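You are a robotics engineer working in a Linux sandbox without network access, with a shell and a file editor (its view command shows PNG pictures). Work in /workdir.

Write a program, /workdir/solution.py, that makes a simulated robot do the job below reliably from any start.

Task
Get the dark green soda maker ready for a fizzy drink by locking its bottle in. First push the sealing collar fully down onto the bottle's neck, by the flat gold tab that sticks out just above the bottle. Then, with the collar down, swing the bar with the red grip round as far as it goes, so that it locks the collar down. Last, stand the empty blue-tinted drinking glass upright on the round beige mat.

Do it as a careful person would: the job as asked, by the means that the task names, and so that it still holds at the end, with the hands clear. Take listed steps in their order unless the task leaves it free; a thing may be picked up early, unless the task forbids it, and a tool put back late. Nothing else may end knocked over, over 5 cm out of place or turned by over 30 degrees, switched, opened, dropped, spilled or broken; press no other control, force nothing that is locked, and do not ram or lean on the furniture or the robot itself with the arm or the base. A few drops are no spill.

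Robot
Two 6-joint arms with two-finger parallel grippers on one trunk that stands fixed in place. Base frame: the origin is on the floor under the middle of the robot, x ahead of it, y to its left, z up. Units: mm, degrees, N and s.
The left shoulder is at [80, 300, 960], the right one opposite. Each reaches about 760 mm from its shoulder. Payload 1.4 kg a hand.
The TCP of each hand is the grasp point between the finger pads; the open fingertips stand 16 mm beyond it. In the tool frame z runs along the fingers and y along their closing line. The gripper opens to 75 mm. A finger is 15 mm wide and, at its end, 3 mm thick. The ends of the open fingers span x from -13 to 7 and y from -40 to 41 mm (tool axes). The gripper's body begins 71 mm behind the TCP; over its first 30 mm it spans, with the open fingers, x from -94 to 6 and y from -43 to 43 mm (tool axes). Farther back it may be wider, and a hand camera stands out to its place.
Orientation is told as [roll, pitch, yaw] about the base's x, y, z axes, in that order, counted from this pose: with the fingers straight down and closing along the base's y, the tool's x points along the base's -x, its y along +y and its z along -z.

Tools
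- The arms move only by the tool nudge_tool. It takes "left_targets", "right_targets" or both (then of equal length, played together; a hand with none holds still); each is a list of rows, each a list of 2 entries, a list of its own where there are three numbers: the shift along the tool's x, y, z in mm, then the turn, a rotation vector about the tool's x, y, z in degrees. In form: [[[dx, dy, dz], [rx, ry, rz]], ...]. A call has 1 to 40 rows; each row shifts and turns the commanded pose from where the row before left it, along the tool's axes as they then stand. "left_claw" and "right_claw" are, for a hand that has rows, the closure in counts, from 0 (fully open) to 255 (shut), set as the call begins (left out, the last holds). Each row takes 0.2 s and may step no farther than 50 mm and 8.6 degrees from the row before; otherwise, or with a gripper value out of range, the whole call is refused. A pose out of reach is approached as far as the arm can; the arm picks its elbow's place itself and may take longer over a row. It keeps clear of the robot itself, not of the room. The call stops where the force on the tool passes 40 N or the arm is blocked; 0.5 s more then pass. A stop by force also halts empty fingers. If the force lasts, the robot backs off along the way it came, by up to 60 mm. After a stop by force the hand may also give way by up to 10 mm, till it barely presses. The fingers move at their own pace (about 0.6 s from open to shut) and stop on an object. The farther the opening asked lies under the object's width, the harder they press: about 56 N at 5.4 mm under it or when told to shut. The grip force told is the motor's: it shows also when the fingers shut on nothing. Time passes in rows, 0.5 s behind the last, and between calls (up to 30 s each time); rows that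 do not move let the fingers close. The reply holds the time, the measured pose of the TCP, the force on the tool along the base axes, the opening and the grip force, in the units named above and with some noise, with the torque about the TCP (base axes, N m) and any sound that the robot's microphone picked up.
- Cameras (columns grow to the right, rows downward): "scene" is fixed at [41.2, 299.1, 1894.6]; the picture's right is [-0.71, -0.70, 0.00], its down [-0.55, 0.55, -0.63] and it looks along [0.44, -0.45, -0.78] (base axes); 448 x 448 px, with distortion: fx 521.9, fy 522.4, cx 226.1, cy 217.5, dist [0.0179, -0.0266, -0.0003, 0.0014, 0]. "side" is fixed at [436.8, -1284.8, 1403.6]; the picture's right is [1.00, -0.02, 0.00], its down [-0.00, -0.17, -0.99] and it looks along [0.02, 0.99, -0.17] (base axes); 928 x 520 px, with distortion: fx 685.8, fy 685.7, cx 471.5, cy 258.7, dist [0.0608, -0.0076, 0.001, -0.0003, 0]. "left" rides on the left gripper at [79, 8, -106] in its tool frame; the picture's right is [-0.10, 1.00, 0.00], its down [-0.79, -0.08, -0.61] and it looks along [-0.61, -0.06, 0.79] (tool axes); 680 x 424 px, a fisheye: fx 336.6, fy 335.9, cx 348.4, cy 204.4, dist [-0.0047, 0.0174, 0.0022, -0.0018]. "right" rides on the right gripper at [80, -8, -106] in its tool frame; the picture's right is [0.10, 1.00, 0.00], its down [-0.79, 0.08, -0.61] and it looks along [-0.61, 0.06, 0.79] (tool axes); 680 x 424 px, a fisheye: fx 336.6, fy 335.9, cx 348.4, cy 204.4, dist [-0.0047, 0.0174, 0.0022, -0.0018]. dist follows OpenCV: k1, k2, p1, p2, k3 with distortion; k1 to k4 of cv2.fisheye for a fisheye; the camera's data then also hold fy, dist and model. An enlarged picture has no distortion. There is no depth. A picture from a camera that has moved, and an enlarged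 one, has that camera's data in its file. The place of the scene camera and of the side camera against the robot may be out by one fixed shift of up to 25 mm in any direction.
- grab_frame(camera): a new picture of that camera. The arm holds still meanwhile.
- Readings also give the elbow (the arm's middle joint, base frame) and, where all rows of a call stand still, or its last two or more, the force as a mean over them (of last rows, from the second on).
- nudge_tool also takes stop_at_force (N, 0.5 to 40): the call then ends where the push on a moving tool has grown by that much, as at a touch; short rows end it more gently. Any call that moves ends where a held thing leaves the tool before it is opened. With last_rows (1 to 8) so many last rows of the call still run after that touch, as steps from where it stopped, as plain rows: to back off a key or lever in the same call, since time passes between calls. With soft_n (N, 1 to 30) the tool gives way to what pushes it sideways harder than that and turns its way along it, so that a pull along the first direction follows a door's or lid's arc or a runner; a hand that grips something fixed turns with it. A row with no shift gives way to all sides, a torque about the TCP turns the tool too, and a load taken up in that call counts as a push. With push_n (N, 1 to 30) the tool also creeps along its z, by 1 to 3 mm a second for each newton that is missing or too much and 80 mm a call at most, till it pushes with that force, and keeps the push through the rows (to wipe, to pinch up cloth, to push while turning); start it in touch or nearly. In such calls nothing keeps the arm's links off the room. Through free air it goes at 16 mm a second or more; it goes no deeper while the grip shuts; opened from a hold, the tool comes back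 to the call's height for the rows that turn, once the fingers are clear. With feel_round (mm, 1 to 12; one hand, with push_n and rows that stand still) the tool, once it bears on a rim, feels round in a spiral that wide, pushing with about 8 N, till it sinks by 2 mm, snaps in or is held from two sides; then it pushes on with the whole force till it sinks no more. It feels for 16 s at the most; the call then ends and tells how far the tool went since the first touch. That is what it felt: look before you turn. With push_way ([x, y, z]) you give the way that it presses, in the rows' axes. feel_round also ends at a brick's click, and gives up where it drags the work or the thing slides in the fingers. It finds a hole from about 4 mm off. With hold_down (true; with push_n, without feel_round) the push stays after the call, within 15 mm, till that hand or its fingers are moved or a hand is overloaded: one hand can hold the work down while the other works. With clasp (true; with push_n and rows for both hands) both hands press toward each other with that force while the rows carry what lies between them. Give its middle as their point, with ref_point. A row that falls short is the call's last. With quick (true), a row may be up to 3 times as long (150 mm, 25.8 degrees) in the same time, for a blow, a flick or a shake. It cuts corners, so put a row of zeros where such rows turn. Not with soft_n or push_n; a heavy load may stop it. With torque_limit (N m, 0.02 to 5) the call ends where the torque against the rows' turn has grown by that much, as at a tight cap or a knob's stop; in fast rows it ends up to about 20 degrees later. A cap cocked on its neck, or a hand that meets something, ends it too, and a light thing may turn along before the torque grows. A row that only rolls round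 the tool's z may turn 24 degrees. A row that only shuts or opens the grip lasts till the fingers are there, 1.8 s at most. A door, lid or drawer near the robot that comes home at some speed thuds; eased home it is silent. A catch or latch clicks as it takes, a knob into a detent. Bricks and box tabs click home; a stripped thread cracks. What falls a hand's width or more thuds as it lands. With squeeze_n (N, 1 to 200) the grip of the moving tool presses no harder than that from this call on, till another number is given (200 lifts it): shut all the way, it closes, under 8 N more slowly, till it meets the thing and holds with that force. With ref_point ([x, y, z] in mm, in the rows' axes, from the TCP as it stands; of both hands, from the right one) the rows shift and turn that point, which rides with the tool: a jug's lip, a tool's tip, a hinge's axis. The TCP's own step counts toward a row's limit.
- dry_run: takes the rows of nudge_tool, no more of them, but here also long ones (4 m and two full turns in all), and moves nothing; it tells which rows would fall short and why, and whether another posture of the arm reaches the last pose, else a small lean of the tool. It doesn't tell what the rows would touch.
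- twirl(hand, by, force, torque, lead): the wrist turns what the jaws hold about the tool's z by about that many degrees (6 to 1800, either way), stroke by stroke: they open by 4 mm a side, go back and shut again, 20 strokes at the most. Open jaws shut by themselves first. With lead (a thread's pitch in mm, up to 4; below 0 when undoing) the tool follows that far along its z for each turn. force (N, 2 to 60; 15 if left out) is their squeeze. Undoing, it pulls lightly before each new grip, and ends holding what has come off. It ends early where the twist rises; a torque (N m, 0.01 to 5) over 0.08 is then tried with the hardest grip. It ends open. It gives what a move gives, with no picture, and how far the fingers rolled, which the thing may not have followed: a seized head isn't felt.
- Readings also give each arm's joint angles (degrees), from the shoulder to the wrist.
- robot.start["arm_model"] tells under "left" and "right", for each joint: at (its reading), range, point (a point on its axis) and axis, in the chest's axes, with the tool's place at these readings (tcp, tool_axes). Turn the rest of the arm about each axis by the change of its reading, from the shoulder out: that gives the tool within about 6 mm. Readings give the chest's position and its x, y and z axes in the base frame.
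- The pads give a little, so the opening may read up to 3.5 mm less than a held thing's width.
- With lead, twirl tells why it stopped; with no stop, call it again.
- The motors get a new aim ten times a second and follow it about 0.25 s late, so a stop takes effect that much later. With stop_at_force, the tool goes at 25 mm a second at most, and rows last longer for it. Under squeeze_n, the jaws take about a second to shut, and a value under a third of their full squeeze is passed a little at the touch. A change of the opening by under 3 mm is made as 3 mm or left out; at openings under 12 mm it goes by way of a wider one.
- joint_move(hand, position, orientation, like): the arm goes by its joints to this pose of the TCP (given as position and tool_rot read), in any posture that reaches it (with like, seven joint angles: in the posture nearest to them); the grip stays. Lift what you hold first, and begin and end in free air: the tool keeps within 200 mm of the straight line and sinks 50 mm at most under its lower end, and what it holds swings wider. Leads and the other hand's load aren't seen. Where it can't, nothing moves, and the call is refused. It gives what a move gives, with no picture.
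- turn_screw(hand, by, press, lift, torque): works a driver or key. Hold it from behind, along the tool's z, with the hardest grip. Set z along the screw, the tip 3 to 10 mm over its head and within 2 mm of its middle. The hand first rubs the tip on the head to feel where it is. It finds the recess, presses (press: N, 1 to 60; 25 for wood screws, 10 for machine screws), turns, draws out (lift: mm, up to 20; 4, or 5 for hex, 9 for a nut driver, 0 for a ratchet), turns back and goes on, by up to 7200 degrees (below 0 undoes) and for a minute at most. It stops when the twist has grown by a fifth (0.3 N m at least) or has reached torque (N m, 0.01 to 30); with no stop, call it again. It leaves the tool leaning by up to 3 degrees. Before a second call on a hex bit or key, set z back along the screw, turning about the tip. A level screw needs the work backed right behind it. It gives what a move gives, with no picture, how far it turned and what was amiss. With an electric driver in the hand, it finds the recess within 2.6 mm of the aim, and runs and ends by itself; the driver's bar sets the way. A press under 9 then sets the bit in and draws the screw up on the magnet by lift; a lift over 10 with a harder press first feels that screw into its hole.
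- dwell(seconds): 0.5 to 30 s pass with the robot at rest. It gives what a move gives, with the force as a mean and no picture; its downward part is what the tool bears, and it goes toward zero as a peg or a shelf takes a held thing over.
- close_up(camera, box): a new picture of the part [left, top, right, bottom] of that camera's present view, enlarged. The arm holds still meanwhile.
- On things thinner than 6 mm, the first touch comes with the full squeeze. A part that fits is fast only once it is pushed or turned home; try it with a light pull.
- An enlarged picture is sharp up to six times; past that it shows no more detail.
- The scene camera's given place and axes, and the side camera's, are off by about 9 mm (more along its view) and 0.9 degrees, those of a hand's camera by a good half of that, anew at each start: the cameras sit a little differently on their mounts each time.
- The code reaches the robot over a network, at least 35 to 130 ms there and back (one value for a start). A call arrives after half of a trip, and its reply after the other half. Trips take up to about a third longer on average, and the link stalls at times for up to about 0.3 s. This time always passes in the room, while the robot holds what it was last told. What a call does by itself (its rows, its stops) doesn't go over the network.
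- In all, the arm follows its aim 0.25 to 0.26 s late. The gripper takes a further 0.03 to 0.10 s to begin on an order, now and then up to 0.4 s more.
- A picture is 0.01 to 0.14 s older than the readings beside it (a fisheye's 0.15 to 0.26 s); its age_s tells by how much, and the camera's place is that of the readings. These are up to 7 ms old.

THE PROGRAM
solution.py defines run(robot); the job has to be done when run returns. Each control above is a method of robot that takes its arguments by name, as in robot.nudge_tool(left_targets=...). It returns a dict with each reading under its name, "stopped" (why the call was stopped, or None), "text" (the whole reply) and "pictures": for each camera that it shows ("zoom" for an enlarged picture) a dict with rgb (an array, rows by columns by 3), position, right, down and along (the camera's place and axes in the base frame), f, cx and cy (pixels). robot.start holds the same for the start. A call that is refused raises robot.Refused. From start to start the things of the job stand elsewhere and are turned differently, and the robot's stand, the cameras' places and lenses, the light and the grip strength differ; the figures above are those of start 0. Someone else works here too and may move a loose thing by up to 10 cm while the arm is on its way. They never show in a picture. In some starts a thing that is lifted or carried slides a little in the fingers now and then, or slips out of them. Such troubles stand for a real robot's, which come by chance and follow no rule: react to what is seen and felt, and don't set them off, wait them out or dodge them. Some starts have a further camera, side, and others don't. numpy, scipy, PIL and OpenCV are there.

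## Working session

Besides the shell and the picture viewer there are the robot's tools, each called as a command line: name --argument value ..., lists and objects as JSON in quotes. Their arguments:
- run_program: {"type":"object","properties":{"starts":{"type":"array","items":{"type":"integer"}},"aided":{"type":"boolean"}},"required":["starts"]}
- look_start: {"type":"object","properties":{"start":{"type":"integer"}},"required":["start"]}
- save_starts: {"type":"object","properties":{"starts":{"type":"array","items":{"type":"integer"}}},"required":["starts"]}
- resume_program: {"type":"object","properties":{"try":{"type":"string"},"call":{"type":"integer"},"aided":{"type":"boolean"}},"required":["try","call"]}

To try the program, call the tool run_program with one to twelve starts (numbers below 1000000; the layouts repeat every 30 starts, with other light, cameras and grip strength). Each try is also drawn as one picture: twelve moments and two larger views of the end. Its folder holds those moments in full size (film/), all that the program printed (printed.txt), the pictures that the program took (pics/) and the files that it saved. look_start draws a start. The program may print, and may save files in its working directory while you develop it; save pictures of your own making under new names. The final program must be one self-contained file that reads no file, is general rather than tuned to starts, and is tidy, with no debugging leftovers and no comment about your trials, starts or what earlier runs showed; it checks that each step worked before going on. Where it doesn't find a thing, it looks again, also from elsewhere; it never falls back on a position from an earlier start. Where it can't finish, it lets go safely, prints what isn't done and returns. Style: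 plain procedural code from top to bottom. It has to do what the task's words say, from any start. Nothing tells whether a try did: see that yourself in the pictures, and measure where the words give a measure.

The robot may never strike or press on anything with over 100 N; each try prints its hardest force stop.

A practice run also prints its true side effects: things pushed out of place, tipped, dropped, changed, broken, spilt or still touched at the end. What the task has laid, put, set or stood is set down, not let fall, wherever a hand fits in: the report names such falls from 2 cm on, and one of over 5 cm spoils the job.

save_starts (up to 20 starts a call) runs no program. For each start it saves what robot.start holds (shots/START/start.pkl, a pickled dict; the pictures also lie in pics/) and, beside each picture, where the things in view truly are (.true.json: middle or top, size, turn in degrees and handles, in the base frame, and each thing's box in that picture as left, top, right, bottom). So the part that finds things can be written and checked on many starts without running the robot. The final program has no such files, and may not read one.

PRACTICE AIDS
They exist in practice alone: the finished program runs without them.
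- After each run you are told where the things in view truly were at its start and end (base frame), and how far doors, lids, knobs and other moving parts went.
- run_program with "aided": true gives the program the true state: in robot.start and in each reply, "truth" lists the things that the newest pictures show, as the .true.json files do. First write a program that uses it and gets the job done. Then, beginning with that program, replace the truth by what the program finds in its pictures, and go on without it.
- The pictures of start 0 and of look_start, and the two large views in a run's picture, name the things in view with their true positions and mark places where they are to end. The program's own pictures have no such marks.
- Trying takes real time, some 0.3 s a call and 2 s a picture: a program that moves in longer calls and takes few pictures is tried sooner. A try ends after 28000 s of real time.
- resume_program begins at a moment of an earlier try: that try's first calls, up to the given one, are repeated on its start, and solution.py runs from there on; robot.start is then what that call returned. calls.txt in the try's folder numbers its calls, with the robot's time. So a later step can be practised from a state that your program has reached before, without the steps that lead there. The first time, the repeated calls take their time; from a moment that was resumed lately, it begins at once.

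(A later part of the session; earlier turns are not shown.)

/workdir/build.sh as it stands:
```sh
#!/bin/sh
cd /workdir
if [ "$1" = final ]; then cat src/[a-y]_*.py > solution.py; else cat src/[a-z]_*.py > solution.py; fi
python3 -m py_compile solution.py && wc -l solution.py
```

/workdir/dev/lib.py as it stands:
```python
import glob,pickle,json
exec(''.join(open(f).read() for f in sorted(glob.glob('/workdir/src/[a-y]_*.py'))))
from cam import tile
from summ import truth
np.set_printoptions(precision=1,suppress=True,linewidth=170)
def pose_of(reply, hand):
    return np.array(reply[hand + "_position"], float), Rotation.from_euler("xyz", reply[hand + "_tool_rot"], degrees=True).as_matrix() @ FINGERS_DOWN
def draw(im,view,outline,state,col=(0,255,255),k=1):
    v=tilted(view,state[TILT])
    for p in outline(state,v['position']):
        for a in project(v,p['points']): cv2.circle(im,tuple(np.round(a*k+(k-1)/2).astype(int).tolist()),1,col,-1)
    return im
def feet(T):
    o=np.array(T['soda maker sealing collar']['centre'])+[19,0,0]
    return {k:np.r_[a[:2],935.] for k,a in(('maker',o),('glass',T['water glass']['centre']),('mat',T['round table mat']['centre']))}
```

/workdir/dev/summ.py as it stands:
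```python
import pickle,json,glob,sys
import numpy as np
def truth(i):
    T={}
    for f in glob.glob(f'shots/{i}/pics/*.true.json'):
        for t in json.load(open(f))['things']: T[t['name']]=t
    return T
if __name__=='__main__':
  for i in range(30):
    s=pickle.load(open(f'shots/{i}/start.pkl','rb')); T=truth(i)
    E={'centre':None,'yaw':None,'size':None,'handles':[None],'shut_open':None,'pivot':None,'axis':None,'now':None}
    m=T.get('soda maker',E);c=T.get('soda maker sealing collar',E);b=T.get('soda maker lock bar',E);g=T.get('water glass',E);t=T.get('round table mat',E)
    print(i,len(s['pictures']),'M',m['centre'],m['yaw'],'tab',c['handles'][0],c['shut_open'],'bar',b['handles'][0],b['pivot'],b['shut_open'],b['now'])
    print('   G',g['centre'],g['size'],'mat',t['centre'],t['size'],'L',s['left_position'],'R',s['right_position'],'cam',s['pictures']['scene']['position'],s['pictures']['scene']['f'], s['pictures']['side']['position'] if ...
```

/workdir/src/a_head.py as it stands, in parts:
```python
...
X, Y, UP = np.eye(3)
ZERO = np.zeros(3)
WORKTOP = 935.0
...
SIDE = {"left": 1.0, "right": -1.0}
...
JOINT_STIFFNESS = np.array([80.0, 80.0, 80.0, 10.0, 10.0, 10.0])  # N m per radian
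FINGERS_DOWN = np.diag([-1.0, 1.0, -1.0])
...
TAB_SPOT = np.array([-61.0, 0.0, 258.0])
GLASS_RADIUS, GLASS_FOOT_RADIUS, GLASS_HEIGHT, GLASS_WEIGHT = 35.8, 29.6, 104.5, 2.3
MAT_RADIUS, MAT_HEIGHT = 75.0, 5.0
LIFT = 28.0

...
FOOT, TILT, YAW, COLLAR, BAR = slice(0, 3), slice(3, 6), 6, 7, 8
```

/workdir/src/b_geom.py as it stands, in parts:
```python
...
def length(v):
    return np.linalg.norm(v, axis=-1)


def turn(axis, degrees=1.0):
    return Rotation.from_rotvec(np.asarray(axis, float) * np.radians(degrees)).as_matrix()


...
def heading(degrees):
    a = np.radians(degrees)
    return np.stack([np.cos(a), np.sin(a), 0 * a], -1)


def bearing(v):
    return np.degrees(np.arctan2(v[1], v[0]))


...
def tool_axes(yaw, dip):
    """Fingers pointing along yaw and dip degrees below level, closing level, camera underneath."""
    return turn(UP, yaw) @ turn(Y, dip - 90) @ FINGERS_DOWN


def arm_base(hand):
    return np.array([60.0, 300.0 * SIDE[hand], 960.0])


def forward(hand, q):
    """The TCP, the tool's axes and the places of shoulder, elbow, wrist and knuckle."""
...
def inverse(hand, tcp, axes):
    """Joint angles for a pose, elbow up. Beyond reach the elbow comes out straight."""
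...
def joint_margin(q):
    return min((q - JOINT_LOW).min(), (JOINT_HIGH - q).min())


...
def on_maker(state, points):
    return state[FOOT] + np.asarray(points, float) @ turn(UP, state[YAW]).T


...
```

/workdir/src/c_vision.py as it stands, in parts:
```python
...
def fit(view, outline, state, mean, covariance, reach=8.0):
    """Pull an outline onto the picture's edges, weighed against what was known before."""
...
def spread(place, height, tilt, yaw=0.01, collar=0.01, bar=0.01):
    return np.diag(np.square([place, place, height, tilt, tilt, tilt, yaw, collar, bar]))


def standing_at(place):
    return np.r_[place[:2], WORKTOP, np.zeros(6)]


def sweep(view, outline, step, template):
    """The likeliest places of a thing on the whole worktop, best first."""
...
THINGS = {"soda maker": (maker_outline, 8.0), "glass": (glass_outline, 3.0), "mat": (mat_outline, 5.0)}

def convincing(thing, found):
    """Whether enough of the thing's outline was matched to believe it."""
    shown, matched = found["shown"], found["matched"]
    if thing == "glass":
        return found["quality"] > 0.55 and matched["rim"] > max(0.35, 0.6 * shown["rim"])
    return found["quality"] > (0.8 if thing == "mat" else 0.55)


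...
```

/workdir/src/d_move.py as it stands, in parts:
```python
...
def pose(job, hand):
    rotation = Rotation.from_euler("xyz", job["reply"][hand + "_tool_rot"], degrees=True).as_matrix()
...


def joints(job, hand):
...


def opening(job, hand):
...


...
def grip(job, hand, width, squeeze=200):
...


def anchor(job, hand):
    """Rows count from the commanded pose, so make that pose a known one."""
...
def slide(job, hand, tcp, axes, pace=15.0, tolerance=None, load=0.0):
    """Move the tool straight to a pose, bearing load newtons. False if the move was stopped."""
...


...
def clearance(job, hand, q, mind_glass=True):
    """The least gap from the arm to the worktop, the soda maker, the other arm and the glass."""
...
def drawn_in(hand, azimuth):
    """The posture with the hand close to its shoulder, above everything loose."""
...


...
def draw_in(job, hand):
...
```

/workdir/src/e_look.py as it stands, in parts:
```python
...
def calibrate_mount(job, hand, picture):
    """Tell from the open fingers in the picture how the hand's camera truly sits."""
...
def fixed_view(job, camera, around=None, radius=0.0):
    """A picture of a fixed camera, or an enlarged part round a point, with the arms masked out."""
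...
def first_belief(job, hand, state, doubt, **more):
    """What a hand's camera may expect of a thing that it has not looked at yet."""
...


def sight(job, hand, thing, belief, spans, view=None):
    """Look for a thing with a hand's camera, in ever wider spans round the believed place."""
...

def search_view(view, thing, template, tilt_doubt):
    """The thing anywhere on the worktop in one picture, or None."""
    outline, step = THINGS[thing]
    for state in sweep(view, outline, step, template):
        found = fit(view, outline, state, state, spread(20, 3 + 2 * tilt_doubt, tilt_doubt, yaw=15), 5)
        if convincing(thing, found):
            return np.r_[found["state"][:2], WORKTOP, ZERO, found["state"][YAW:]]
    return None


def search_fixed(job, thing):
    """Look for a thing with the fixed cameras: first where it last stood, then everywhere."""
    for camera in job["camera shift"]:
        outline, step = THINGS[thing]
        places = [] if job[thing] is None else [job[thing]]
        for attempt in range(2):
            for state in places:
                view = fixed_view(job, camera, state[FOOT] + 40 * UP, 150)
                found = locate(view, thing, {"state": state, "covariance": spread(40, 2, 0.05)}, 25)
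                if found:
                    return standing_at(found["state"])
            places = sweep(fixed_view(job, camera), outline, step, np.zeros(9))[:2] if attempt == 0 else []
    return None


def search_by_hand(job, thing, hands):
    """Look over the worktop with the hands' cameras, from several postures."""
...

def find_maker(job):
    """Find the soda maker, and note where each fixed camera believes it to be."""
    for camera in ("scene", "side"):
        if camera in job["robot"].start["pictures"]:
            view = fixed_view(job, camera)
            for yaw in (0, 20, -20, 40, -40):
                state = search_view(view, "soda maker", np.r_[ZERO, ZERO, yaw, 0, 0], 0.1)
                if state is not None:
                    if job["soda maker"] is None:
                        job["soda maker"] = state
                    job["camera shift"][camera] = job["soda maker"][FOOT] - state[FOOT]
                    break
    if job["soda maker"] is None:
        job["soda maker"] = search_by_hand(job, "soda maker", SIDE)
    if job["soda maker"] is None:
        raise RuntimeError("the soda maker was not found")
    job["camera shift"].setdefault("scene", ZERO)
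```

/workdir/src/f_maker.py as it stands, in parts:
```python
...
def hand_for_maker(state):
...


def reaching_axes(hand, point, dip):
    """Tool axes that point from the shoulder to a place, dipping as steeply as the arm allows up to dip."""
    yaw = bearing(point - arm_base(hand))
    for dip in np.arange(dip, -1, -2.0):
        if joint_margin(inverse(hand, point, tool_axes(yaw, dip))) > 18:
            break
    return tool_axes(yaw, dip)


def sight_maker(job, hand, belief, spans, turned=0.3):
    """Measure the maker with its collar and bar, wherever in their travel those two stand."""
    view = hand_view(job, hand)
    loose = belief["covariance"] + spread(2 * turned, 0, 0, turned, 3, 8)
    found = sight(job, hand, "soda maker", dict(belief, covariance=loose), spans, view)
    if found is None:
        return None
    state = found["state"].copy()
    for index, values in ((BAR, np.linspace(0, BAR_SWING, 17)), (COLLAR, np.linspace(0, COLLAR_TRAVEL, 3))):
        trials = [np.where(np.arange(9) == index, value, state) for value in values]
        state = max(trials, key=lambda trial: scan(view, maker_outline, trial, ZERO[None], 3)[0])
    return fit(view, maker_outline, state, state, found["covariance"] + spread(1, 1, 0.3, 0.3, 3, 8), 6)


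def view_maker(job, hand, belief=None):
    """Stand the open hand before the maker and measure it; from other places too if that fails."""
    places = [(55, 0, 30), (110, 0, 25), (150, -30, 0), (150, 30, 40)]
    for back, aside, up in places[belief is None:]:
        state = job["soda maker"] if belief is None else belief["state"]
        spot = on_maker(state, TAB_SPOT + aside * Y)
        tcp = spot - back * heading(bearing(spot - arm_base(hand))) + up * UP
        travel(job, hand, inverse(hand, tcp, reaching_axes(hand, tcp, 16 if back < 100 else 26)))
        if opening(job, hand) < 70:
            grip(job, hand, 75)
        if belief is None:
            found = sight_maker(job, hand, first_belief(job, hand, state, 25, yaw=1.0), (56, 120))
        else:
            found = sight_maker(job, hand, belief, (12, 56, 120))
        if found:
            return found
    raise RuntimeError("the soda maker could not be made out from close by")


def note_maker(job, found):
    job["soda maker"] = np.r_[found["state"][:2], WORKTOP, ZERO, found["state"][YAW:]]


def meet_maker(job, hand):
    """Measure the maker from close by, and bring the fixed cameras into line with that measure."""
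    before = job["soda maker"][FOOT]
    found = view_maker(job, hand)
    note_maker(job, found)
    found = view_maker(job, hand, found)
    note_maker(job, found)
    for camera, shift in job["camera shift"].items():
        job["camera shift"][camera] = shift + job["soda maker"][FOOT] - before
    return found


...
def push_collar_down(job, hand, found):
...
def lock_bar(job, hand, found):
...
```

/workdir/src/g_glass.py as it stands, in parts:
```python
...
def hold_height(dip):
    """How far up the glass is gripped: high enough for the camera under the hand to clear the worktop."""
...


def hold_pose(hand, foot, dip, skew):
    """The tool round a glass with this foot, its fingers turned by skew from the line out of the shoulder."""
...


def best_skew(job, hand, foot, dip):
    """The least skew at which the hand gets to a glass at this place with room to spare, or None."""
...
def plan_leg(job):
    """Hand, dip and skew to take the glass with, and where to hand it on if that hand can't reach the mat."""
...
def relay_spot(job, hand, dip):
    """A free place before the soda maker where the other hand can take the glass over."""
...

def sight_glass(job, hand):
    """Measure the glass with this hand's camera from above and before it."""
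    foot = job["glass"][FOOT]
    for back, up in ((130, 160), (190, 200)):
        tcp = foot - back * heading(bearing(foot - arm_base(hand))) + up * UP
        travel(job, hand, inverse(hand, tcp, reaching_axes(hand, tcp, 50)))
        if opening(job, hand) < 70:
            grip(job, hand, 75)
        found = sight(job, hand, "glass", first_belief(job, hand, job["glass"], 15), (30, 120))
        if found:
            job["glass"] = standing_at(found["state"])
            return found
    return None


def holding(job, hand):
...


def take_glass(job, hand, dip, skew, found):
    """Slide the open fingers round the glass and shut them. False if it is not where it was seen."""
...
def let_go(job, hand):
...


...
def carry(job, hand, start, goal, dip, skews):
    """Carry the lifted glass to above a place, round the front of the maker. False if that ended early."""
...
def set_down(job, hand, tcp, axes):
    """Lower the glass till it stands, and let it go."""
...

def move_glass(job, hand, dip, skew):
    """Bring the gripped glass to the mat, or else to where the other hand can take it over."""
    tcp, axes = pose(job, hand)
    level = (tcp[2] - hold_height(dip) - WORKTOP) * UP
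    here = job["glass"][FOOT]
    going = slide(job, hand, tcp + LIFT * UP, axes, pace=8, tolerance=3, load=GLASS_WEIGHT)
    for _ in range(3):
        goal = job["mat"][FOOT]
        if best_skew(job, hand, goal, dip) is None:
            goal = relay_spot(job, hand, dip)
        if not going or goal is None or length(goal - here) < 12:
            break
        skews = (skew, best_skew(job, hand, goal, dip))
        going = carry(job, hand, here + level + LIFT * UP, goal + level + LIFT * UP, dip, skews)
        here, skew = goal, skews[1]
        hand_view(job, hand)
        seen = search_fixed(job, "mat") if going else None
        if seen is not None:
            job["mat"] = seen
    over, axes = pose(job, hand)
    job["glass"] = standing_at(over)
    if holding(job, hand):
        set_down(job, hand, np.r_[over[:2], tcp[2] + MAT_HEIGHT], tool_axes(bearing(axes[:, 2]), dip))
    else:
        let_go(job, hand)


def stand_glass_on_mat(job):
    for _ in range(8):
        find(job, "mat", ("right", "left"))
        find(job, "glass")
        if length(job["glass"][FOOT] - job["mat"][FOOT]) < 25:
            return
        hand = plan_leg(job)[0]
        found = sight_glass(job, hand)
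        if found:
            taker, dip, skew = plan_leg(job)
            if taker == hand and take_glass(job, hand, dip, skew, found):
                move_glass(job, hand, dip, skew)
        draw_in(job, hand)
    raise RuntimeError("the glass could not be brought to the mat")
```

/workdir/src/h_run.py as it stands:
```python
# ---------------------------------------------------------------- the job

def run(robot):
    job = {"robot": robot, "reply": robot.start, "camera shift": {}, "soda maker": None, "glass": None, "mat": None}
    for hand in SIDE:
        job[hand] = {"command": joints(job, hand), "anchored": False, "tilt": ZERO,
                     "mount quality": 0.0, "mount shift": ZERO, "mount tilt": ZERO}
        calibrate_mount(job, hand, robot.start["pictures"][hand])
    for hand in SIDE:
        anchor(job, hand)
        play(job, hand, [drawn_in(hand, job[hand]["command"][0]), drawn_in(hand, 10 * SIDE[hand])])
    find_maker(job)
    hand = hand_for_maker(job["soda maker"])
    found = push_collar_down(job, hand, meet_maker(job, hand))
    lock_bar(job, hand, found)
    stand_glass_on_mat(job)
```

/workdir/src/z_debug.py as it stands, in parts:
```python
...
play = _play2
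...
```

View /workdir/pics/m.png

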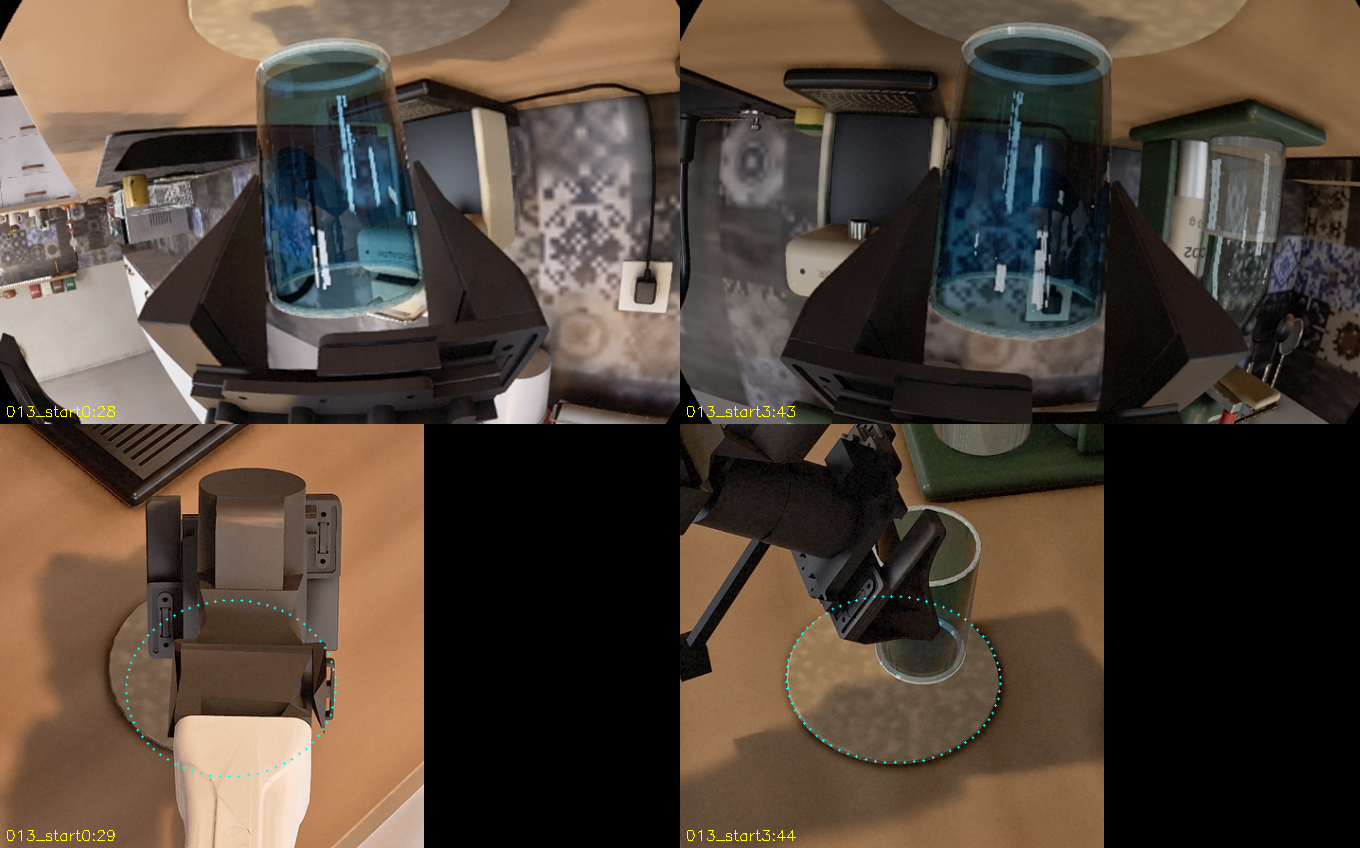

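```bash
cd /workdir && python3 - <<'EOF'
import re
def sub(path, old, new):
    s = open(path).read()
    assert s.count(old) == 1, (path, old, s.count(old))
    open(path, 'w').write(s.replace(old, new))
def func(path, name, new):
    s = open(path).read()
    m = re.search(r'^def %s\(.*?(?=^\S|\Z)' % name, s.replace('def %s(' % name, 'def %s(' % name), re.S | re.M)
    a = s.index('def %s(' % name)
    m = re.compile(r'\n\n\n', re.S).search(s, a)
    open(path, 'w').write(s[:a] + (new.strip('\n') + '\n\n\n' if new else '') + s[m.end():])
open('dev/ed.py','w').write('''import re
def sub(path, old, new):
    path = 'src/' + path + '.py'; s = open(path).read()
    assert s.count(old) == 1, (path, old, s.count(old))
    open(path, 'w').write(s.replace(old, new))
def func(path, name, new):
    path = 'src/' + path + '.py'; s = open(path).read()
    a = s.index('def %s(' % name); b = s.index('\\n\\n\\n', a) + 3
    open(path, 'w').write(s[:a] + (new.strip('\\n') + '\\n\\n\\n' if new else '') + s[b:])
''')
exec(open('dev/ed.py').read())

func('b_geom', 'wind_up', '''
def wind_up(hand, q, force):
    """How far the soft joints have to be commanded past q for the TCP to exert this force."""
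    tcp = forward(hand, q)[0]
    work = np.array([(forward(hand, q + step)[0] - tcp) @ force / 1000 for step in 0.01 * np.eye(6)])
    return np.degrees(work / np.radians(0.01) / JOINT_STIFFNESS)
''')
func('c_vision', 'convincing', '''
def convincing(thing, found):
    """Whether enough of the thing's outline was matched to believe it."""
    if thing == "glass" and found["matched"]["rim"] < max(0.45, 0.55 * found["shown"]["rim"]):
        return False
    return found["quality"] > (0.55 if thing == "soda maker" else 0.6)
''')
func('d_move', 'travel', '''
def reaching_axes(hand, point, dip):
    """Tool axes that point from the shoulder to a place, dipping as steeply as the arm allows up to dip."""
    choices = [tool_axes(bearing(point - arm_base(hand)), angle) for angle in np.arange(dip, -1, -2.0)]
    return max(choices, key=lambda axes: min(joint_margin(inverse(hand, point, axes)), 18))


def travel(job, hand, goal):
    """Bring the empty hand to a posture through free air, drawing it in on the way where that is needed."""
    anchor(job, hand)
    start = joints(job, hand)
    gap_at_start = clearance(job, hand, start) - 3
    wanted = min(35, gap_at_start, clearance(job, hand, goal) - 3)
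    first, last = drawn_in(hand, start[0]), drawn_in(hand, goal[0])
    best = None
    for route in ([goal], [first, goal], [last, goal], [first, last, goal]):
        gap = min(clearance(job, hand, q) for a, b in zip([start] + route, route) for q in np.linspace(a, b, 14))
        if best is None or gap > best[0]:
            best = (gap, route)
        if gap >= wanted:
            break
    if best[0] < min(gap_at_start, 3):
        raise RuntimeError(f"the {hand} arm has no free way")
    if not play(job, hand, best[1]):
        raise RuntimeError(f"the {hand} arm was stopped on its way")
''')
func('f_maker', 'reaching_axes', '')
func('e_look', 'search_view', '''
def search_view(view, thing, template, tilt_doubt):
    """The thing anywhere on the worktop in one picture, or None."""
    outline, step = THINGS[thing]
    doubt = spread(20, 3 + 2 * tilt_doubt, tilt_doubt, yaw=15)
    fits = [fit(view, outline, state, state, doubt, 5) for state in sweep(view, outline, step, template)]
    fits = [found for found in fits if convincing(thing, found)]
    return on_worktop(max(fits, key=lambda found: found["quality"])["state"]) if fits else None
''')
func('c_vision', 'standing_at', '''
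def on_worktop(state):
    """A state without the errors of height and tilt that belong to one camera."""
    return np.r_[state[:2], WORKTOP, ZERO, state[YAW:]]
''')
sub('e_look', 'return standing_at(found["state"])', 'return on_worktop(found["state"])')
func('e_look', 'find_maker', '''
def find_maker(job):
    """Find the soda maker with each fixed camera, and note by how much that camera is off."""
    template = np.zeros(9) if job["soda maker"] is None else job["soda maker"]
    for camera in ("scene", "side"):
        if camera in job["robot"].start["pictures"]:
            view = fixed_view(job, camera)
            for yaw in (0, 20, -20, 40, -40):
                state = search_view(view, "soda maker", template + yaw * np.eye(9)[YAW], 0.1)
                if state is not None:
                    if job["soda maker"] is None:
                        job["soda maker"] = state
                    miss = job["soda maker"][FOOT] - state[FOOT]
                    job["camera shift"][camera] = job["camera shift"].get(camera, ZERO) + miss
                    break
    if job["soda maker"] is None:
        job["soda maker"] = search_by_hand(job, "soda maker", SIDE)
    if job["soda maker"] is None:
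        raise RuntimeError("the soda maker was not found")
''')
func('f_maker', 'view_maker', '''
def view_maker(job, hand, belief=None):
    """Stand the open hand before the maker and measure it; from other places too if that fails."""
    places = [(55, 0, 30), (110, 0, 25), (150, -30, 0), (150, 30, 40), (220, 0, 0)]
    for back, aside, up in places[belief is None:]:
        state = job["soda maker"] if belief is None else belief["state"]
        spot = on_maker(state, TAB_SPOT + aside * Y)
        tcp = spot - back * heading(bearing(spot - arm_base(hand))) + up * UP
        posture = inverse(hand, tcp, reaching_axes(hand, tcp, 16 if back < 100 else 26))
        if clearance(job, hand, posture) < 8:
            continue
        travel(job, hand, posture)
        if opening(job, hand) < 70:
            grip(job, hand, 75)
        if belief is None:
            found = sight_maker(job, hand, first_belief(job, hand, state, 25, yaw=1.0), (56, 120))
        else:
            found = sight_maker(job, hand, belief, (12, 56, 120))
        if found:
            job.update({"soda maker": on_worktop(found["state"]), "measured by": hand})
            return found
    raise RuntimeError("the soda maker could not be made out from close by")
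''')
func('f_maker', 'note_maker', '')
func('f_maker', 'meet_maker', '')
sub('f_maker', '''        found = view_maker(job, hand, found)
        note_maker(job, found)
''', '''        found = view_maker(job, hand, found)
''')
sub('f_maker', '''        note_maker(job, found)
''', '''        job["soda maker"] = on_worktop(found["state"])
''')
func('g_glass', 'sight_glass', '''
def take_bearings(job, hand):
    """Each arm is a little off in its own way: measure the maker with this one and shift all else to suit."""
    before = job["soda maker"][FOOT]
    view_maker(job, hand)
    shift = job["soda maker"][FOOT] - before
    for camera in job["camera shift"]:
        job["camera shift"][camera] = job["camera shift"][camera] + shift
    for thing in ("glass", "mat"):
        job[thing][FOOT] += shift


def sight_glass(job, hand):
    """Measure the glass with this hand's camera from above and before it."""
    foot, looks = job["glass"][FOOT], 0
    for back, up in ((130, 160), (190, 200), (170, 130), (250, 170)):
        tcp = foot - back * heading(bearing(foot - arm_base(hand))) + up * UP
        posture = inverse(hand, tcp, reaching_axes(hand, tcp, 50))
        if looks < 2 and joint_margin(posture) > 0 and clearance(job, hand, posture) > 20:
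            looks += 1
            travel(job, hand, posture)
            found = sight(job, hand, "glass", first_belief(job, hand, job["glass"], 15), (30, 120))
            if found:
                job["glass"] = on_worktop(found["state"])
                return found
    return None


def sight_mat(job, hand):
    found = sight(job, hand, "mat", first_belief(job, hand, job["mat"], 15), (35, 120))
    if found:
        job["mat"] = on_worktop(found["state"])
    return found is not None


def off_mat(job):
    return length(job["glass"][FOOT] - job["mat"][FOOT])
''')
sub('g_glass', 'job["glass"] = standing_at(found["state"])', 'job["glass"] = on_worktop(found["state"])')
func('g_glass', 'move_glass', '''
def check_mat(job, hand):
    """Dip the hand with the glass to see where the mat lies now. False if the move ended early."""
    level = job[hand]["command"]
    tcp, axes = pose(job, hand)
    skew = bearing(axes[:, 2]) - bearing(tcp - arm_base(hand))
    if not slide(job, hand, tcp + 8 * UP, turn(UP, skew) @ reaching_axes(hand, tcp, 42), load=GLASS_WEIGHT):
        return False
    if not sight_mat(job, hand):
        seen = search_fixed(job, "mat")
        job["mat"] = job["mat"] if seen is None else seen
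    return play(job, hand, [level]) and holding(job, hand)


def bring_to_goal(job, hand, dip, skew, lift):
    """Carry the lifted glass over the mat, or else to where the other hand can take it over."""
    here = job["glass"][FOOT] + lift
    for _ in range(3):
        mat = job["mat"][FOOT]
        end_skew = best_skew(job, hand, mat, dip)
        if end_skew is None:
            spot = relay_spot(job, hand, dip)
            if spot is not None:
                carry(job, hand, here, spot + lift, dip, (skew, best_skew(job, hand, spot, dip)))
            return
        short = mat + lift - 60 * heading(bearing(mat - arm_base(hand)) + end_skew)
        if not carry(job, hand, here, short, dip, (skew, end_skew)) or not check_mat(job, hand):
            return
        here, skew = short, end_skew
        if length(job["mat"][FOOT] - mat) < 40:
            slide(job, hand, *hold_pose(hand, job["mat"][FOOT] + lift, dip, skew), tolerance=4, load=GLASS_WEIGHT)
            return


def move_glass(job, hand, dip, skew):
    """Lift the gripped glass, carry it as far as it gets, and set it down."""
    tcp, axes = pose(job, hand)
    if slide(job, hand, tcp + LIFT * UP, axes, pace=8, tolerance=3, load=GLASS_WEIGHT):
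        bring_to_goal(job, hand, dip, skew, (tcp[2] - hold_height(dip) - WORKTOP + LIFT) * UP)
    over, axes = pose(job, hand)
    job["glass"][:2] = over[:2]
    if holding(job, hand):
        set_down(job, hand, np.r_[over[:2], tcp[2] + MAT_HEIGHT], tool_axes(bearing(axes[:, 2]), dip))
    else:
        let_go(job, hand)


def handle_glass(job, hand):
    """Do what this hand can to get the glass onto the mat. True once its camera shows the glass there."""
    for _ in range(4):
        found = sight_glass(job, hand)
        if found is None:
            break
        mat_seen = off_mat(job) < 100 and sight_mat(job, hand)
        if off_mat(job) < WELL_CENTRED:
            return mat_seen
        taker, dip, skew = plan_leg(job)
        if taker != hand:
            break
        if take_glass(job, hand, dip, skew, found):
            move_glass(job, hand, dip, skew)
    return False
''')
func('g_glass', 'stand_glass_on_mat', '''
def stand_glass_on_mat(job):
    for _ in range(6):
        find_maker(job)
        find(job, "mat", ("right", "left"))
        find(job, "glass", ("left", "right"))
        if off_mat(job) < WELL_CENTRED:
            return
        hand = plan_leg(job)[0]
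        if hand != job["measured by"]:
            take_bearings(job, hand)
        done = handle_glass(job, hand)
        draw_in(job, hand)
        if done:
            return
    raise RuntimeError("the glass could not be brought to the mat")
''')
func('e_look', 'find', '''
def find(job, thing, hands):
    state = search_fixed(job, thing)
    if state is None:
        state = search_by_hand(job, thing, hands)
    if state is None:
        raise RuntimeError(f"the {thing} was not found")
    job[thing] = state
''')
sub('a_head', 'LIFT = 28.0', 'LIFT, WELL_CENTRED = 28.0, 20.0')
open('src/h_run.py','w').write('''# ---------------------------------------------------------------- the job

def withdraw(job, hand):
    """Put down or let go what the hand holds, and draw it in if the way is free."""
    try:
        tcp, axes = pose(job, hand)
        if holding(job, hand):
            set_down(job, hand, tcp - (LIFT - MAT_HEIGHT) * UP, axes)
        elif opening(job, hand) < 70:
            let_go(job, hand)
        draw_in(job, hand)
    except (RuntimeError, job["robot"].Refused) as trouble:
        print(f"The {hand} arm stays where it is: {trouble}.")


def run(robot):
    job = {"robot": robot, "reply": robot.start, "camera shift": {"scene": ZERO}, "measured by": None,
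           "soda maker": None, "glass": None, "mat": None}
    for hand in SIDE:
        job[hand] = {"command": joints(job, hand), "anchored": False, "tilt": ZERO,
                     "mount quality": 0.0, "mount shift": ZERO, "mount tilt": ZERO}
        calibrate_mount(job, hand, robot.start["pictures"][hand])
    steps = ["push the collar down", "swing the bar round", "stand the glass on the mat"]
    try:
        for hand in SIDE:
            anchor(job, hand)
            play(job, hand, [drawn_in(hand, job[hand]["command"][0]), drawn_in(hand, 10 * SIDE[hand])])
        find_maker(job)
        hand = hand_for_maker(job["soda maker"])
        found = view_maker(job, hand, view_maker(job, hand))
        found = push_collar_down(job, hand, found)
        steps.pop(0)
        lock_bar(job, hand, found)
        steps.pop(0)
        stand_glass_on_mat(job)
        print("The bottle is locked in and the glass stands on the mat.")
    except (RuntimeError, robot.Refused) as trouble:
        print(f"Not done: {', '.join(steps)} ({trouble}).")
        for hand in SIDE:
            withdraw(job, hand)


''')
EOF
cat >> dev/lib.py <<'EOF'
def standing_at(p): return np.r_[p[:2], WORKTOP, np.zeros(6)]
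EOF
./build.sh && cat > dev/t13.py <<'EOF'
import sys,time; sys.path.insert(0,'/workdir/dev')
exec(open('dev/lib.py').read())
for i in range(30):
    F=feet(truth(i))
    job={'soda maker':standing_at(F['maker']),'glass':None,'mat':standing_at(F['mat']),'reply':{}}
    for h in SIDE:
        p,R,_=forward(h,drawn_in(h,10*SIDE[h])); job['reply'][h+'_position']=p; job['reply'][h+'_tool_rot']=Rotation.from_matrix(R@FINGERS_DOWN).as_euler('xyz',degrees=True)
    def vm(hand,back,aside,up):
        spot = on_maker(job['soda maker'], TAB_SPOT + aside * Y)
        tcp = spot - back * heading(bearing(spot - arm_base(hand))) + up * UP
        q = inverse(hand, tcp, reaching_axes(hand, tcp, 16 if back < 100 else 26))
        return '%d/%d'%(clearance(job,hand,q),joint_margin(q))
    def sg(hand,foot):
        o=[]
        for back, up in ((130, 160), (190, 200), (170, 130), (250, 170)):
            tcp = foot - back * heading(bearing(foot - arm_base(hand))) + up * UP
            q = inverse(hand, tcp, reaching_axes(hand, tcp, 50)); o.append('%d/%d'%(clearance(job,hand,q),joint_margin(q)))
        return ' '.join(o)
    h=hand_for_maker(job['soda maker']); a=vm(h,55,0,30)
    job['soda maker']+=[0,0,0,0,0,0,0,8,40]; b=vm(h,55,0,30); job['glass']=standing_at(F['glass'])
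    g=plan_leg(job)[0]; c=vm(g,110,0,25); d=sg(g,F['glass']); job['glass']=standing_at(F['mat'])
    print(i,h[0],a,b,g[0],c,'|',d,'|',sg(g,F['mat']))
EOF
python3 dev/t13.py
```

```text
1200 solution.py
0 r 30/23 24/23 l 79/42 | 87/32 145/21 106/38 156/23 | 87/24 132/19 106/37 156/30
1 r 30/23 24/23 l 79/42 | 87/32 145/21 106/38 156/23 | 7/25 6/26 13/24 22/23
2 l 36/60 38/60 l 79/42 | 87/30 145/19 106/34 186/18 | 87/31 145/22 106/39 156/27
3 r 38/45 25/45 l 80/40 | 73/23 98/18 95/30 131/28 | 86/20 114/19 101/27 130/27
4 r 31/50 24/50 l 80/42 | 73/30 112/22 94/39 149/28 | 1/23 -1/21 0/27 21/27
5 l 36/54 32/54 l 80/42 | 87/32 145/22 106/38 156/25 | 87/32 145/21 106/38 156/23
6 r 31/50 24/50 l 80/42 | 74/28 106/21 101/38 139/29 | 13/21 -3/22 17/19 7/24
7 r 37/49 29/49 l 81/24 | 85/20 144/20 106/19 156/26 | 71/23 101/22 84/20 113/21
8 r 31/50 24/50 l 80/42 | 87/32 145/20 106/37 156/22 | 87/27 135/21 106/38 156/29
9 r 30/23 24/23 l 79/42 | 87/31 145/19 106/35 156/19 | 30/23 65/20 40/35 97/29
10 r 30/23 24/23 l 79/42 | 87/32 145/20 106/37 156/22 | 87/26 141/20 106/38 156/29
11 r 24/27 24/27 l 79/40 | 66/31 96/22 80/39 129/27 | 58/31 92/22 73/39 129/27
12 r 31/50 24/50 l 80/42 | 87/26 144/18 106/28 202/18 | 64/30 109/22 89/39 145/28
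13 r 31/50 24/50 l 80/42 | 56/29 98/21 80/39 132/29 | 28/23 62/19 39/37 94/30
14 l 36/60 38/60 l 79/42 | 87/32 145/21 106/37 156/23 | 87/32 145/22 106/38 156/25
15 r 30/23 24/23 l 79/42 | 87/32 145/20 106/37 156/22 | 87/23 134/18 106/37 155/30
16 r 38/45 25/45 l 80/40 | 87/32 145/22 106/39 156/25 | 87/23 133/18 106/37 156/30
17 r 31/50 24/50 l 80/42 | 87/26 144/19 106/27 202/19 | 87/19 105/21 99/36 119/29
18 r 39/60 26/60 r 78/42 | 22/24 60/19 36/37 92/30 | 87/29 145/18 106/32 189/18
19 r 31/50 24/50 l 80/42 | 67/27 99/21 95/38 132/29 | 15/18 -5/19 17/26 5/24
20 r 30/23 24/23 l 79/42 | 87/32 145/21 106/38 156/24 | 35/26 36/26 36/25 53/26
21 r 39/60 26/60 l 81/41 | 87/20 120/21 106/36 156/29 | 67/20 108/23 88/29 132/28
22 r 39/60 26/60 r 78/42 | 83/32 134/22 106/39 156/26 | 87/32 145/21 106/38 156/24
23 r 30/23 24/23 l 79/42 | 87/30 145/19 106/34 186/18 | 54/26 97/20 75/38 135/29
24 l 37/49 29/49 l 79/41 | 75/26 123/20 102/38 156/29 | 87/32 145/22 106/39 156/26
25 r 37/49 29/49 l 81/24 | 85/23 143/19 117/23 156/22 | 77/22 89/26 83/23 100/26
26 r 30/23 24/23 l 79/42 | 87/32 145/22 106/39 156/26 | 87/25 118/19 103/37 149/29
27 r 38/45 25/45 l 80/40 | 87/24 135/19 106/37 156/30 | -5/26 -3/25 -9/27 15/21
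28 r 31/50 24/50 l 80/42 | 60/25 85/19 87/37 120/30 | 16/25 32/18 16/34 60/29
29 r 39/60 26/60 l 81/41 | 87/31 145/22 106/39 156/27 | 66/23 105/20 84/35 133/29
```

```bash
cd /workdir && python3 - <<'EOF'
exec(open('dev/ed.py').read())
sub('g_glass','''    for back, up in ((130, 160), (190, 200), (170, 130), (250, 170)):''','''    for back, up, dip in ((130, 160, 50), (190, 200, 50), (150, 115, 26), (230, 110, 18)):''')
sub('g_glass','reaching_axes(hand, tcp, 50))','reaching_axes(hand, tcp, dip))')
func('g_glass', 'check_mat', '''
def check_mat(job, hand, dip):
    """Dip the hand with the glass to see where the mat lies now. False if a move ended early."""
    level = job[hand]["command"]
    tcp, axes = pose(job, hand)
    for steeper in np.arange(41, dip, -3):
        q = inverse(hand, tcp + 8 * UP, tool_axes(bearing(axes[:, 2]), steeper))
        if joint_margin(q) > 8 and clearance(job, hand, q, False) > 22:
            if not play(job, hand, [q + wind_up(hand, q, GLASS_WEIGHT * UP)]):
                return False
            break
    if not sight_mat(job, hand):
        seen = search_fixed(job, "mat")
        job["mat"] = job["mat"] if seen is None else seen
    return play(job, hand, [level]) and holding(job, hand)
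''')
sub('g_glass','not check_mat(job, hand)','not check_mat(job, hand, dip)')
EOF
sed -i 's/for back, up in ((130, 160), (190, 200), (170, 130), (250, 170)):/for back, up, dip in ((130, 160, 50), (190, 200, 50), (150, 115, 26), (230, 110, 18)):/; s/reaching_axes(hand, tcp, 50)/reaching_axes(hand, tcp, dip)/' dev/t13.py; python3 dev/t13.py | grep -E '^(4|13|28|20|9) '; ./build.sh
```

```text
4 r 31/50 24/50 l 80/42 | 73/30 112/22 73/55 85/33 | 1/23 -1/21 12/77 50/53
9 r 30/23 24/23 l 79/42 | 87/31 145/19 104/40 100/23 | 30/23 65/20 57/71 50/44
13 r 31/50 24/50 l 80/42 | 56/29 98/21 73/58 50/35 | 28/23 62/19 57/66 100/40
20 r 30/23 24/23 l 79/42 | 87/32 145/21 73/45 100/28 | 35/26 36/26 38/75 50/55
28 r 31/50 24/50 l 80/42 | 60/25 85/19 73/64 50/39 | 16/25 32/18 30/74 50/46
1203 solution.py
```

run_program --starts '[1,2,4,25]' --aided true

```text
start 1: the program ran to its end; ended at 304 s after 233 calls; force stops 0; side effects: none; picture: runs/014_start1/film.png
truly, at the start (base frame, mm): soda maker sealing collar middle [611.0, 100.0, 1187.0], slid to 0.3 (shut 0.0, open 8.0); soda maker lock bar middle [624.0, 41.0, 1194.0], turned to 0.0 degrees (shut 0.0, open 40.0); water glass middle [557.0, 234.0, 988.0], turned -21.0 degrees; round table mat middle [685.0, -66.0, 937.0], turned 98.0 degrees; back ring switch middle [472.0, 335.0, 944.0], turned to -8.0 degrees (shut -8.0, open 8.0); back ring plus button middle [473.0, 367.0, 941.0], slid to -0.0 (shut 0.0, open 2.0); back ring minus button middle [473.0, 427.0, 941.0], slid to -0.0 (shut 0.0, open 2.0); front ring plus button middle [473.0, 517.0, 941.0], slid to -0.0 (shut 0.0, open 2.0); front ring minus button middle [473.0, 577.0, 941.0], slid to -0.0 (shut 0.0, open 2.0);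 front ring switch middle [472.0, 609.0, 944.0], turned to -8.0 degrees (shut -8.0, open 8.0); soda bottle middle [630.0, 100.0, 1062.0], turned -90.0 degrees; cutlery drawer middle [533.0, 440.0, 756.0], slid to 0.0 (shut 0.0, open 377.0); soda maker middle [673.0, 100.0, 1092.0], turned -90.0 degrees; soda maker gas button middle [640.0, 100.0, 1253.0], slid to -0.0 (shut 0.0, open 2.0)
truly, at the end (base frame, mm): soda maker sealing collar middle [611.0, 102.0, 1179.0], slid to 8.0 (shut 0.0, open 8.0); soda maker lock bar middle [610.0, 80.0, 1194.0], turned to 40.0 degrees (shut 0.0, open 40.0); water glass middle [557.0, 234.0, 988.0], turned -21.0 degrees; round table mat middle [685.0, -66.0, 937.0], turned 98.0 degrees; back ring switch middle [472.0, 335.0, 944.0], turned to -8.0 degrees (shut -8.0, open 8.0); back ring plus button middle [473.0, 367.0, 941.0], slid to -0.0 (shut 0.0, open 2.0); back ring minus button middle [473.0, 427.0, 941.0], slid to -0.0 (shut 0.0, open 2.0); front ring plus button middle [473.0, 517.0, 941.0], slid to -0.0 (shut 0.0, open 2.0); front ring minus button middle [473.0, 577.0, 941.0], slid to -0.0 (shut 0.0, open 2.0); front ring switch middle [472.0, 609.0, 944.0], turned to -8.0 degrees (shut -8.0, open 8.0); soda bottle middle [630.0, 102.0, 1062.0], turned -91.0 degrees; coffee capsule lid middle [709.0, -250.0, 1161.0], turned to -0.0 degrees (shut 0.0, open 92.0); soda maker gas button middle [640.0, 101.0, 1254.0], slid to -0.0 (shut 0.0, open 2.0)
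truly, parts that move: soda maker sealing collar slides from 0 (shut) to 8 (open) mm: 0.3 at the start, 0.3 to 8 on the way, 8 at the end; soda maker lock bar turns from 0 (shut) to 40 (open) degrees: 0 at the start, 0 to 40 on the way, 40 at the end; back ring switch turns from -8 (shut) to 8 (open) degrees: -8 at the start, -8 to -8 on the way, -8 at the end; back ring plus button slides from 0 (shut) to 2 (open) mm: -0 at the start, -0 to -0 on the way, -0 at the end; back ring minus button slides from 0 (shut) to 2 (open) mm: -0 at the start, -0 to -0 on the way, -0 at the end; front ring plus button slides from 0 (shut) to 2 (open) mm: -0 at the start, -0 to -0 on the way, -0 at the end; front ring minus button slides from 0 (shut) to 2 (open) mm: -0 at the start, -0 to -0 on the way, -0 at the end; front ring switch turns from -8 (shut) to 8 (open) degrees: -8 at the start, -8 to -8 on the way, -8 at the end
Not done: stand the glass on the mat (the glass could not be brought to the mat).

start 2: the program ran to its end; ended at 196 s after 134 calls; force stops 0; side effects: soda glass tipped; rush mat was pushed out of place; picture: runs/014_start2/film.png
truly, at the start (base frame, mm): soda maker sealing collar middle [611.0, 200.0, 1187.0], slid to 0.3 (shut 0.0, open 8.0); soda maker lock bar middle [624.0, 141.0, 1194.0], turned to 0.0 degrees (shut 0.0, open 40.0); water glass middle [504.0, 315.0, 988.0], turned 48.0 degrees; round table mat middle [505.0, -28.0, 937.0], turned 97.0 degrees; back ring switch middle [472.0, 435.0, 944.0], turned to -8.0 degrees (shut -8.0, open 8.0); back ring plus button middle [473.0, 467.0, 941.0], slid to -0.0 (shut 0.0, open 2.0); soda bottle middle [630.0, 200.0, 1062.0], turned -90.0 degrees; back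 ring minus button middle [473.0, 527.0, 941.0], slid to -0.0 (shut 0.0, open 2.0); soda maker middle [673.0, 200.0, 1092.0], turned -90.0 degrees; soda maker gas button middle [640.0, 200.0, 1253.0], slid to -0.0 (shut 0.0, open 2.0); front ring plus button middle [473.0, 617.0, 941.0], slid to -0.0 (shut 0.0, open 2.0)
truly, at the end (base frame, mm): soda maker sealing collar middle [611.0, 201.0, 1179.0], slid to 8.0 (shut 0.0, open 8.0); soda maker lock bar middle [610.0, 179.0, 1194.0], turned to 40.0 degrees (shut 0.0, open 40.0); water glass middle [539.0, -97.0, 972.0], turned 40.0 degrees; round table mat middle [575.0, -123.0, 937.0], turned 111.0 degrees; back ring switch middle [472.0, 435.0, 944.0], turned to -8.0 degrees (shut -8.0, open 8.0); back ring plus button middle [473.0, 467.0, 941.0], slid to -0.0 (shut 0.0, open 2.0); back ring minus button middle [473.0, 527.0, 941.0], slid to -0.0 (shut 0.0, open 2.0); soda bottle middle [630.0, 200.0, 1062.0], turned -90.0 degrees; front ring plus button middle [473.0, 617.0, 941.0], slid to -0.0 (shut 0.0, open 2.0); soda maker gas button middle [640.0, 200.0, 1253.0], slid to -0.0 (shut 0.0, open 2.0); soda maker middle [672.0, 200.0, 1092.0], turned -90.0 degrees
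truly, parts that move: soda maker sealing collar slides from 0 (shut) to 8 (open) mm: 0.3 at the start, 0.3 to 8 on the way, 8 at the end; soda maker lock bar turns from 0 (shut) to 40 (open) degrees: 0 at the start, 0 to 40 on the way, 40 at the end; back ring switch turns from -8 (shut) to 8 (open) degrees: -8 at the start, -8 to -8 on the way, -8 at the end; back ring plus button slides from 0 (shut) to 2 (open) mm: -0 at the start, -0 to -0 on the way, -0 at the end; back ring minus button slides from 0 (shut) to 2 (open) mm: -0 at the start, -0 to -0 on the way, -0 at the end; soda maker gas button slides from 0 (shut) to 2 (open) mm: -0 at the start, -0 to -0 on the way, -0 at the end; front ring plus button slides from 0 (shut) to 2 (open) mm: -0 at the start, -0 to -0 on the way, -0 at the end; front ring minus button slides from 0 (shut) to 2 (open) mm: -0 at the start, -0 to -0 on the way, -0 at the end
Not done: stand the glass on the mat (the glass was not found).

start 4: the program ran to its end; ended at 176 s after 127 calls; force stops 0; side effects: none; picture: runs/014_start4/film.png
truly, at the start (base frame, mm): soda maker sealing collar middle [561.0, 50.0, 1187.0], slid to 0.3 (shut 0.0, open 8.0); soda maker lock bar middle [574.0, -9.0, 1194.0], turned to 0.0 degrees (shut 0.0, open 40.0); water glass middle [618.0, 189.0, 988.0], turned -132.0 degrees; round table mat middle [618.0, -113.0, 937.0], turned 92.0 degrees; back ring switch middle [422.0, 285.0, 944.0], turned to -8.0 degrees (shut -8.0, open 8.0); back ring plus button middle [423.0, 317.0, 941.0], slid to -0.0 (shut 0.0, open 2.0); front ring plus button middle [423.0, 467.0, 941.0], slid to -0.0 (shut 0.0, open 2.0); front ring minus button middle [423.0, 527.0,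 941.0], slid to -0.0 (shut 0.0, open 2.0); front ring switch middle [422.0, 559.0, 944.0], turned to -8.0 degrees (shut -8.0, open 8.0); cutlery drawer middle [483.0, 390.0, 756.0], slid to 0.0 (shut 0.0, open 377.0); soda bottle middle [580.0, 50.0, 1062.0], turned -90.0 degrees; soda maker middle [623.0, 50.0, 1092.0], turned -90.0 degrees; soda maker gas button middle [590.0, 50.0, 1253.0], slid to -0.0 (shut 0.0, open 2.0)
truly, at the end (base frame, mm): soda maker sealing collar middle [561.0, 51.0, 1179.0], slid to 8.0 (shut 0.0, open 8.0); soda maker lock bar middle [560.0, 29.0, 1194.0], turned to 40.0 degrees (shut 0.0, open 40.0); water glass middle [623.0, -112.0, 992.0], turned 175.0 degrees; round table mat middle [618.0, -113.0, 937.0], turned 92.0 degrees; back ring plus button middle [423.0, 317.0, 941.0], slid to -0.0 (shut 0.0, open 2.0); back ring minus button middle [423.0, 377.0, 941.0], slid to -0.0 (shut 0.0, open 2.0); back ring switch middle [422.0, 285.0, 944.0], turned to -8.0 degrees (shut -8.0, open 8.0); front ring plus button middle [423.0, 467.0, 941.0], slid to -0.0 (shut 0.0, open 2.0); front ring minus button middle [423.0, 527.0, 941.0], slid to -0.0 (shut 0.0, open 2.0); front ring switch middle [422.0, 559.0, 944.0], turned to -8.0 degrees (shut -8.0, open 8.0); coffee capsule lid middle [659.0, -300.0, 1161.0], turned to -0.0 degrees (shut 0.0, open 92.0); soda bottle middle [580.0, 51.0, 1062.0], turned -90.0 degrees; soda maker gas button middle [590.0, 51.0, 1254.0], slid to -0.0 (shut 0.0, open 2.0); cutlery drawer middle [483.0, 390.0, 756.0], slid to 0.0 (shut 0.0, open 377.0)
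truly, parts that move: soda maker sealing collar slides from 0 (shut) to 8 (open) mm: 0.3 at the start, 0.3 to 8 on the way, 8 at the end; soda maker lock bar turns from 0 (shut) to 40 (open) degrees: 0 at the start, 0 to 40 on the way, 40 at the end; back ring switch turns from -8 (shut) to 8 (open) degrees: -8 at the start, -8 to -8 on the way, -8 at the end; back ring plus button slides from 0 (shut) to 2 (open) mm: -0 at the start, -0 to -0 on the way, -0 at the end; front ring plus button slides from 0 (shut) to 2 (open) mm: -0 at the start, -0 to -0 on the way, -0 at the end; front ring minus button slides from 0 (shut) to 2 (open) mm: -0 at the start, -0 to -0 on the way, -0 at the end; front ring switch turns from -8 (shut) to 8 (open) degrees: -8 at the start, -8 to -8 on the way, -8 at the end; cutlery drawer slides from 0 (shut) to 377 (open) mm: 0 at the start, 0 to 0 on the way, 0 at the end
The bottle is locked in and the glass stands on the mat.

start 25: the program ran to its end; ended at 114 s after 80 calls; force stops 0; side effects: none; picture: runs/014_start25/film.png
truly, at the start (base frame, mm): soda maker sealing collar middle [661.0, -150.0, 1187.0], slid to 0.3 (shut 0.0, open 8.0); soda maker lock bar middle [674.0, -209.0, 1194.0], turned to 0.0 degrees (shut 0.0, open 40.0); water glass middle [766.0, 27.0, 988.0], turned 34.0 degrees; round table mat middle [575.0, -357.0, 937.0], turned -59.0 degrees; front ring plus button middle [523.0, 267.0, 941.0], slid to -0.0 (shut 0.0, open 2.0); back ring minus button middle [523.0, 177.0, 941.0], slid to -0.0 (shut 0.0, open 2.0); front ring minus button middle [523.0, 327.0, 941.0], slid to -0.0 (shut 0.0, open 2.0); front ring switch middle [522.0, 359.0, 944.0], turned to -8.0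 degrees (shut -8.0, open 8.0); back ring plus button middle [523.0, 117.0, 941.0], slid to -0.0 (shut 0.0, open 2.0); back ring switch middle [522.0, 85.0, 944.0], turned to -8.0 degrees (shut -8.0, open 8.0); cutlery drawer middle [583.0, 190.0, 756.0], slid to 0.0 (shut 0.0, open 377.0); soda bottle middle [680.0, -150.0, 1062.0], turned -90.0 degrees; pan cupboard door middle [438.0, -330.0, 493.0], turned to 0.0 degrees (shut 0.0, open 90.0); tea towel drawer middle [599.0, 190.0, 560.0], slid to 0.0 (shut 0.0, open 377.0)
truly, at the end (base frame, mm): soda maker sealing collar middle [661.0, -150.0, 1179.0], slid to 8.0 (shut 0.0, open 8.0); soda maker lock bar middle [661.0, -172.0, 1194.0], turned to 40.0 degrees (shut 0.0, open 40.0); water glass middle [713.0, -40.0, 988.0], turned 41.0 degrees; round table mat middle [575.0, -357.0, 937.0], turned -59.0 degrees; front ring switch middle [522.0, 359.0, 944.0], turned to -8.0 degrees (shut -8.0, open 8.0); front ring minus button middle [523.0, 327.0, 941.0], slid to -0.0 (shut 0.0, open 2.0); front ring plus button middle [523.0, 267.0, 941.0], slid to -0.0 (shut 0.0, open 2.0); back ring minus button middle [523.0, 177.0, 941.0], slid to -0.0 (shut 0.0, open 2.0); back ring plus button middle [523.0, 117.0, 941.0], slid to -0.0 (shut 0.0, open 2.0); back ring switch middle [522.0, 85.0, 944.0], turned to -8.0 degrees (shut -8.0, open 8.0)
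truly, parts that move: soda maker sealing collar slides from 0 (shut) to 8 (open) mm: 0.3 at the start, 0.3 to 8 on the way, 8 at the end; soda maker lock bar turns from 0 (shut) to 40 (open) degrees: 0 at the start, 0 to 40 on the way, 40 at the end; front ring plus button slides from 0 (shut) to 2 (open) mm: -0 at the start, -0 to -0 on the way, -0 at the end; back ring minus button slides from 0 (shut) to 2 (open) mm: -0 at the start, -0 to -0 on the way, -0 at the end; front ring minus button slides from 0 (shut) to 2 (open) mm: -0 at the start, -0 to -0 on the way, -0 at the end; front ring switch turns from -8 (shut) to 8 (open) degrees: -8 at the start, -8 to -8 on the way, -8 at the end; back ring plus button slides from 0 (shut) to 2 (open) mm: -0 at the start, -0 to -0 on the way, -0 at the end; back ring switch turns from -8 (shut) to 8 (open) degrees: -8 at the start, -8 to -8 on the way, -8 at the end
Not done: stand the glass on the mat (no hand can get at the glass).
```

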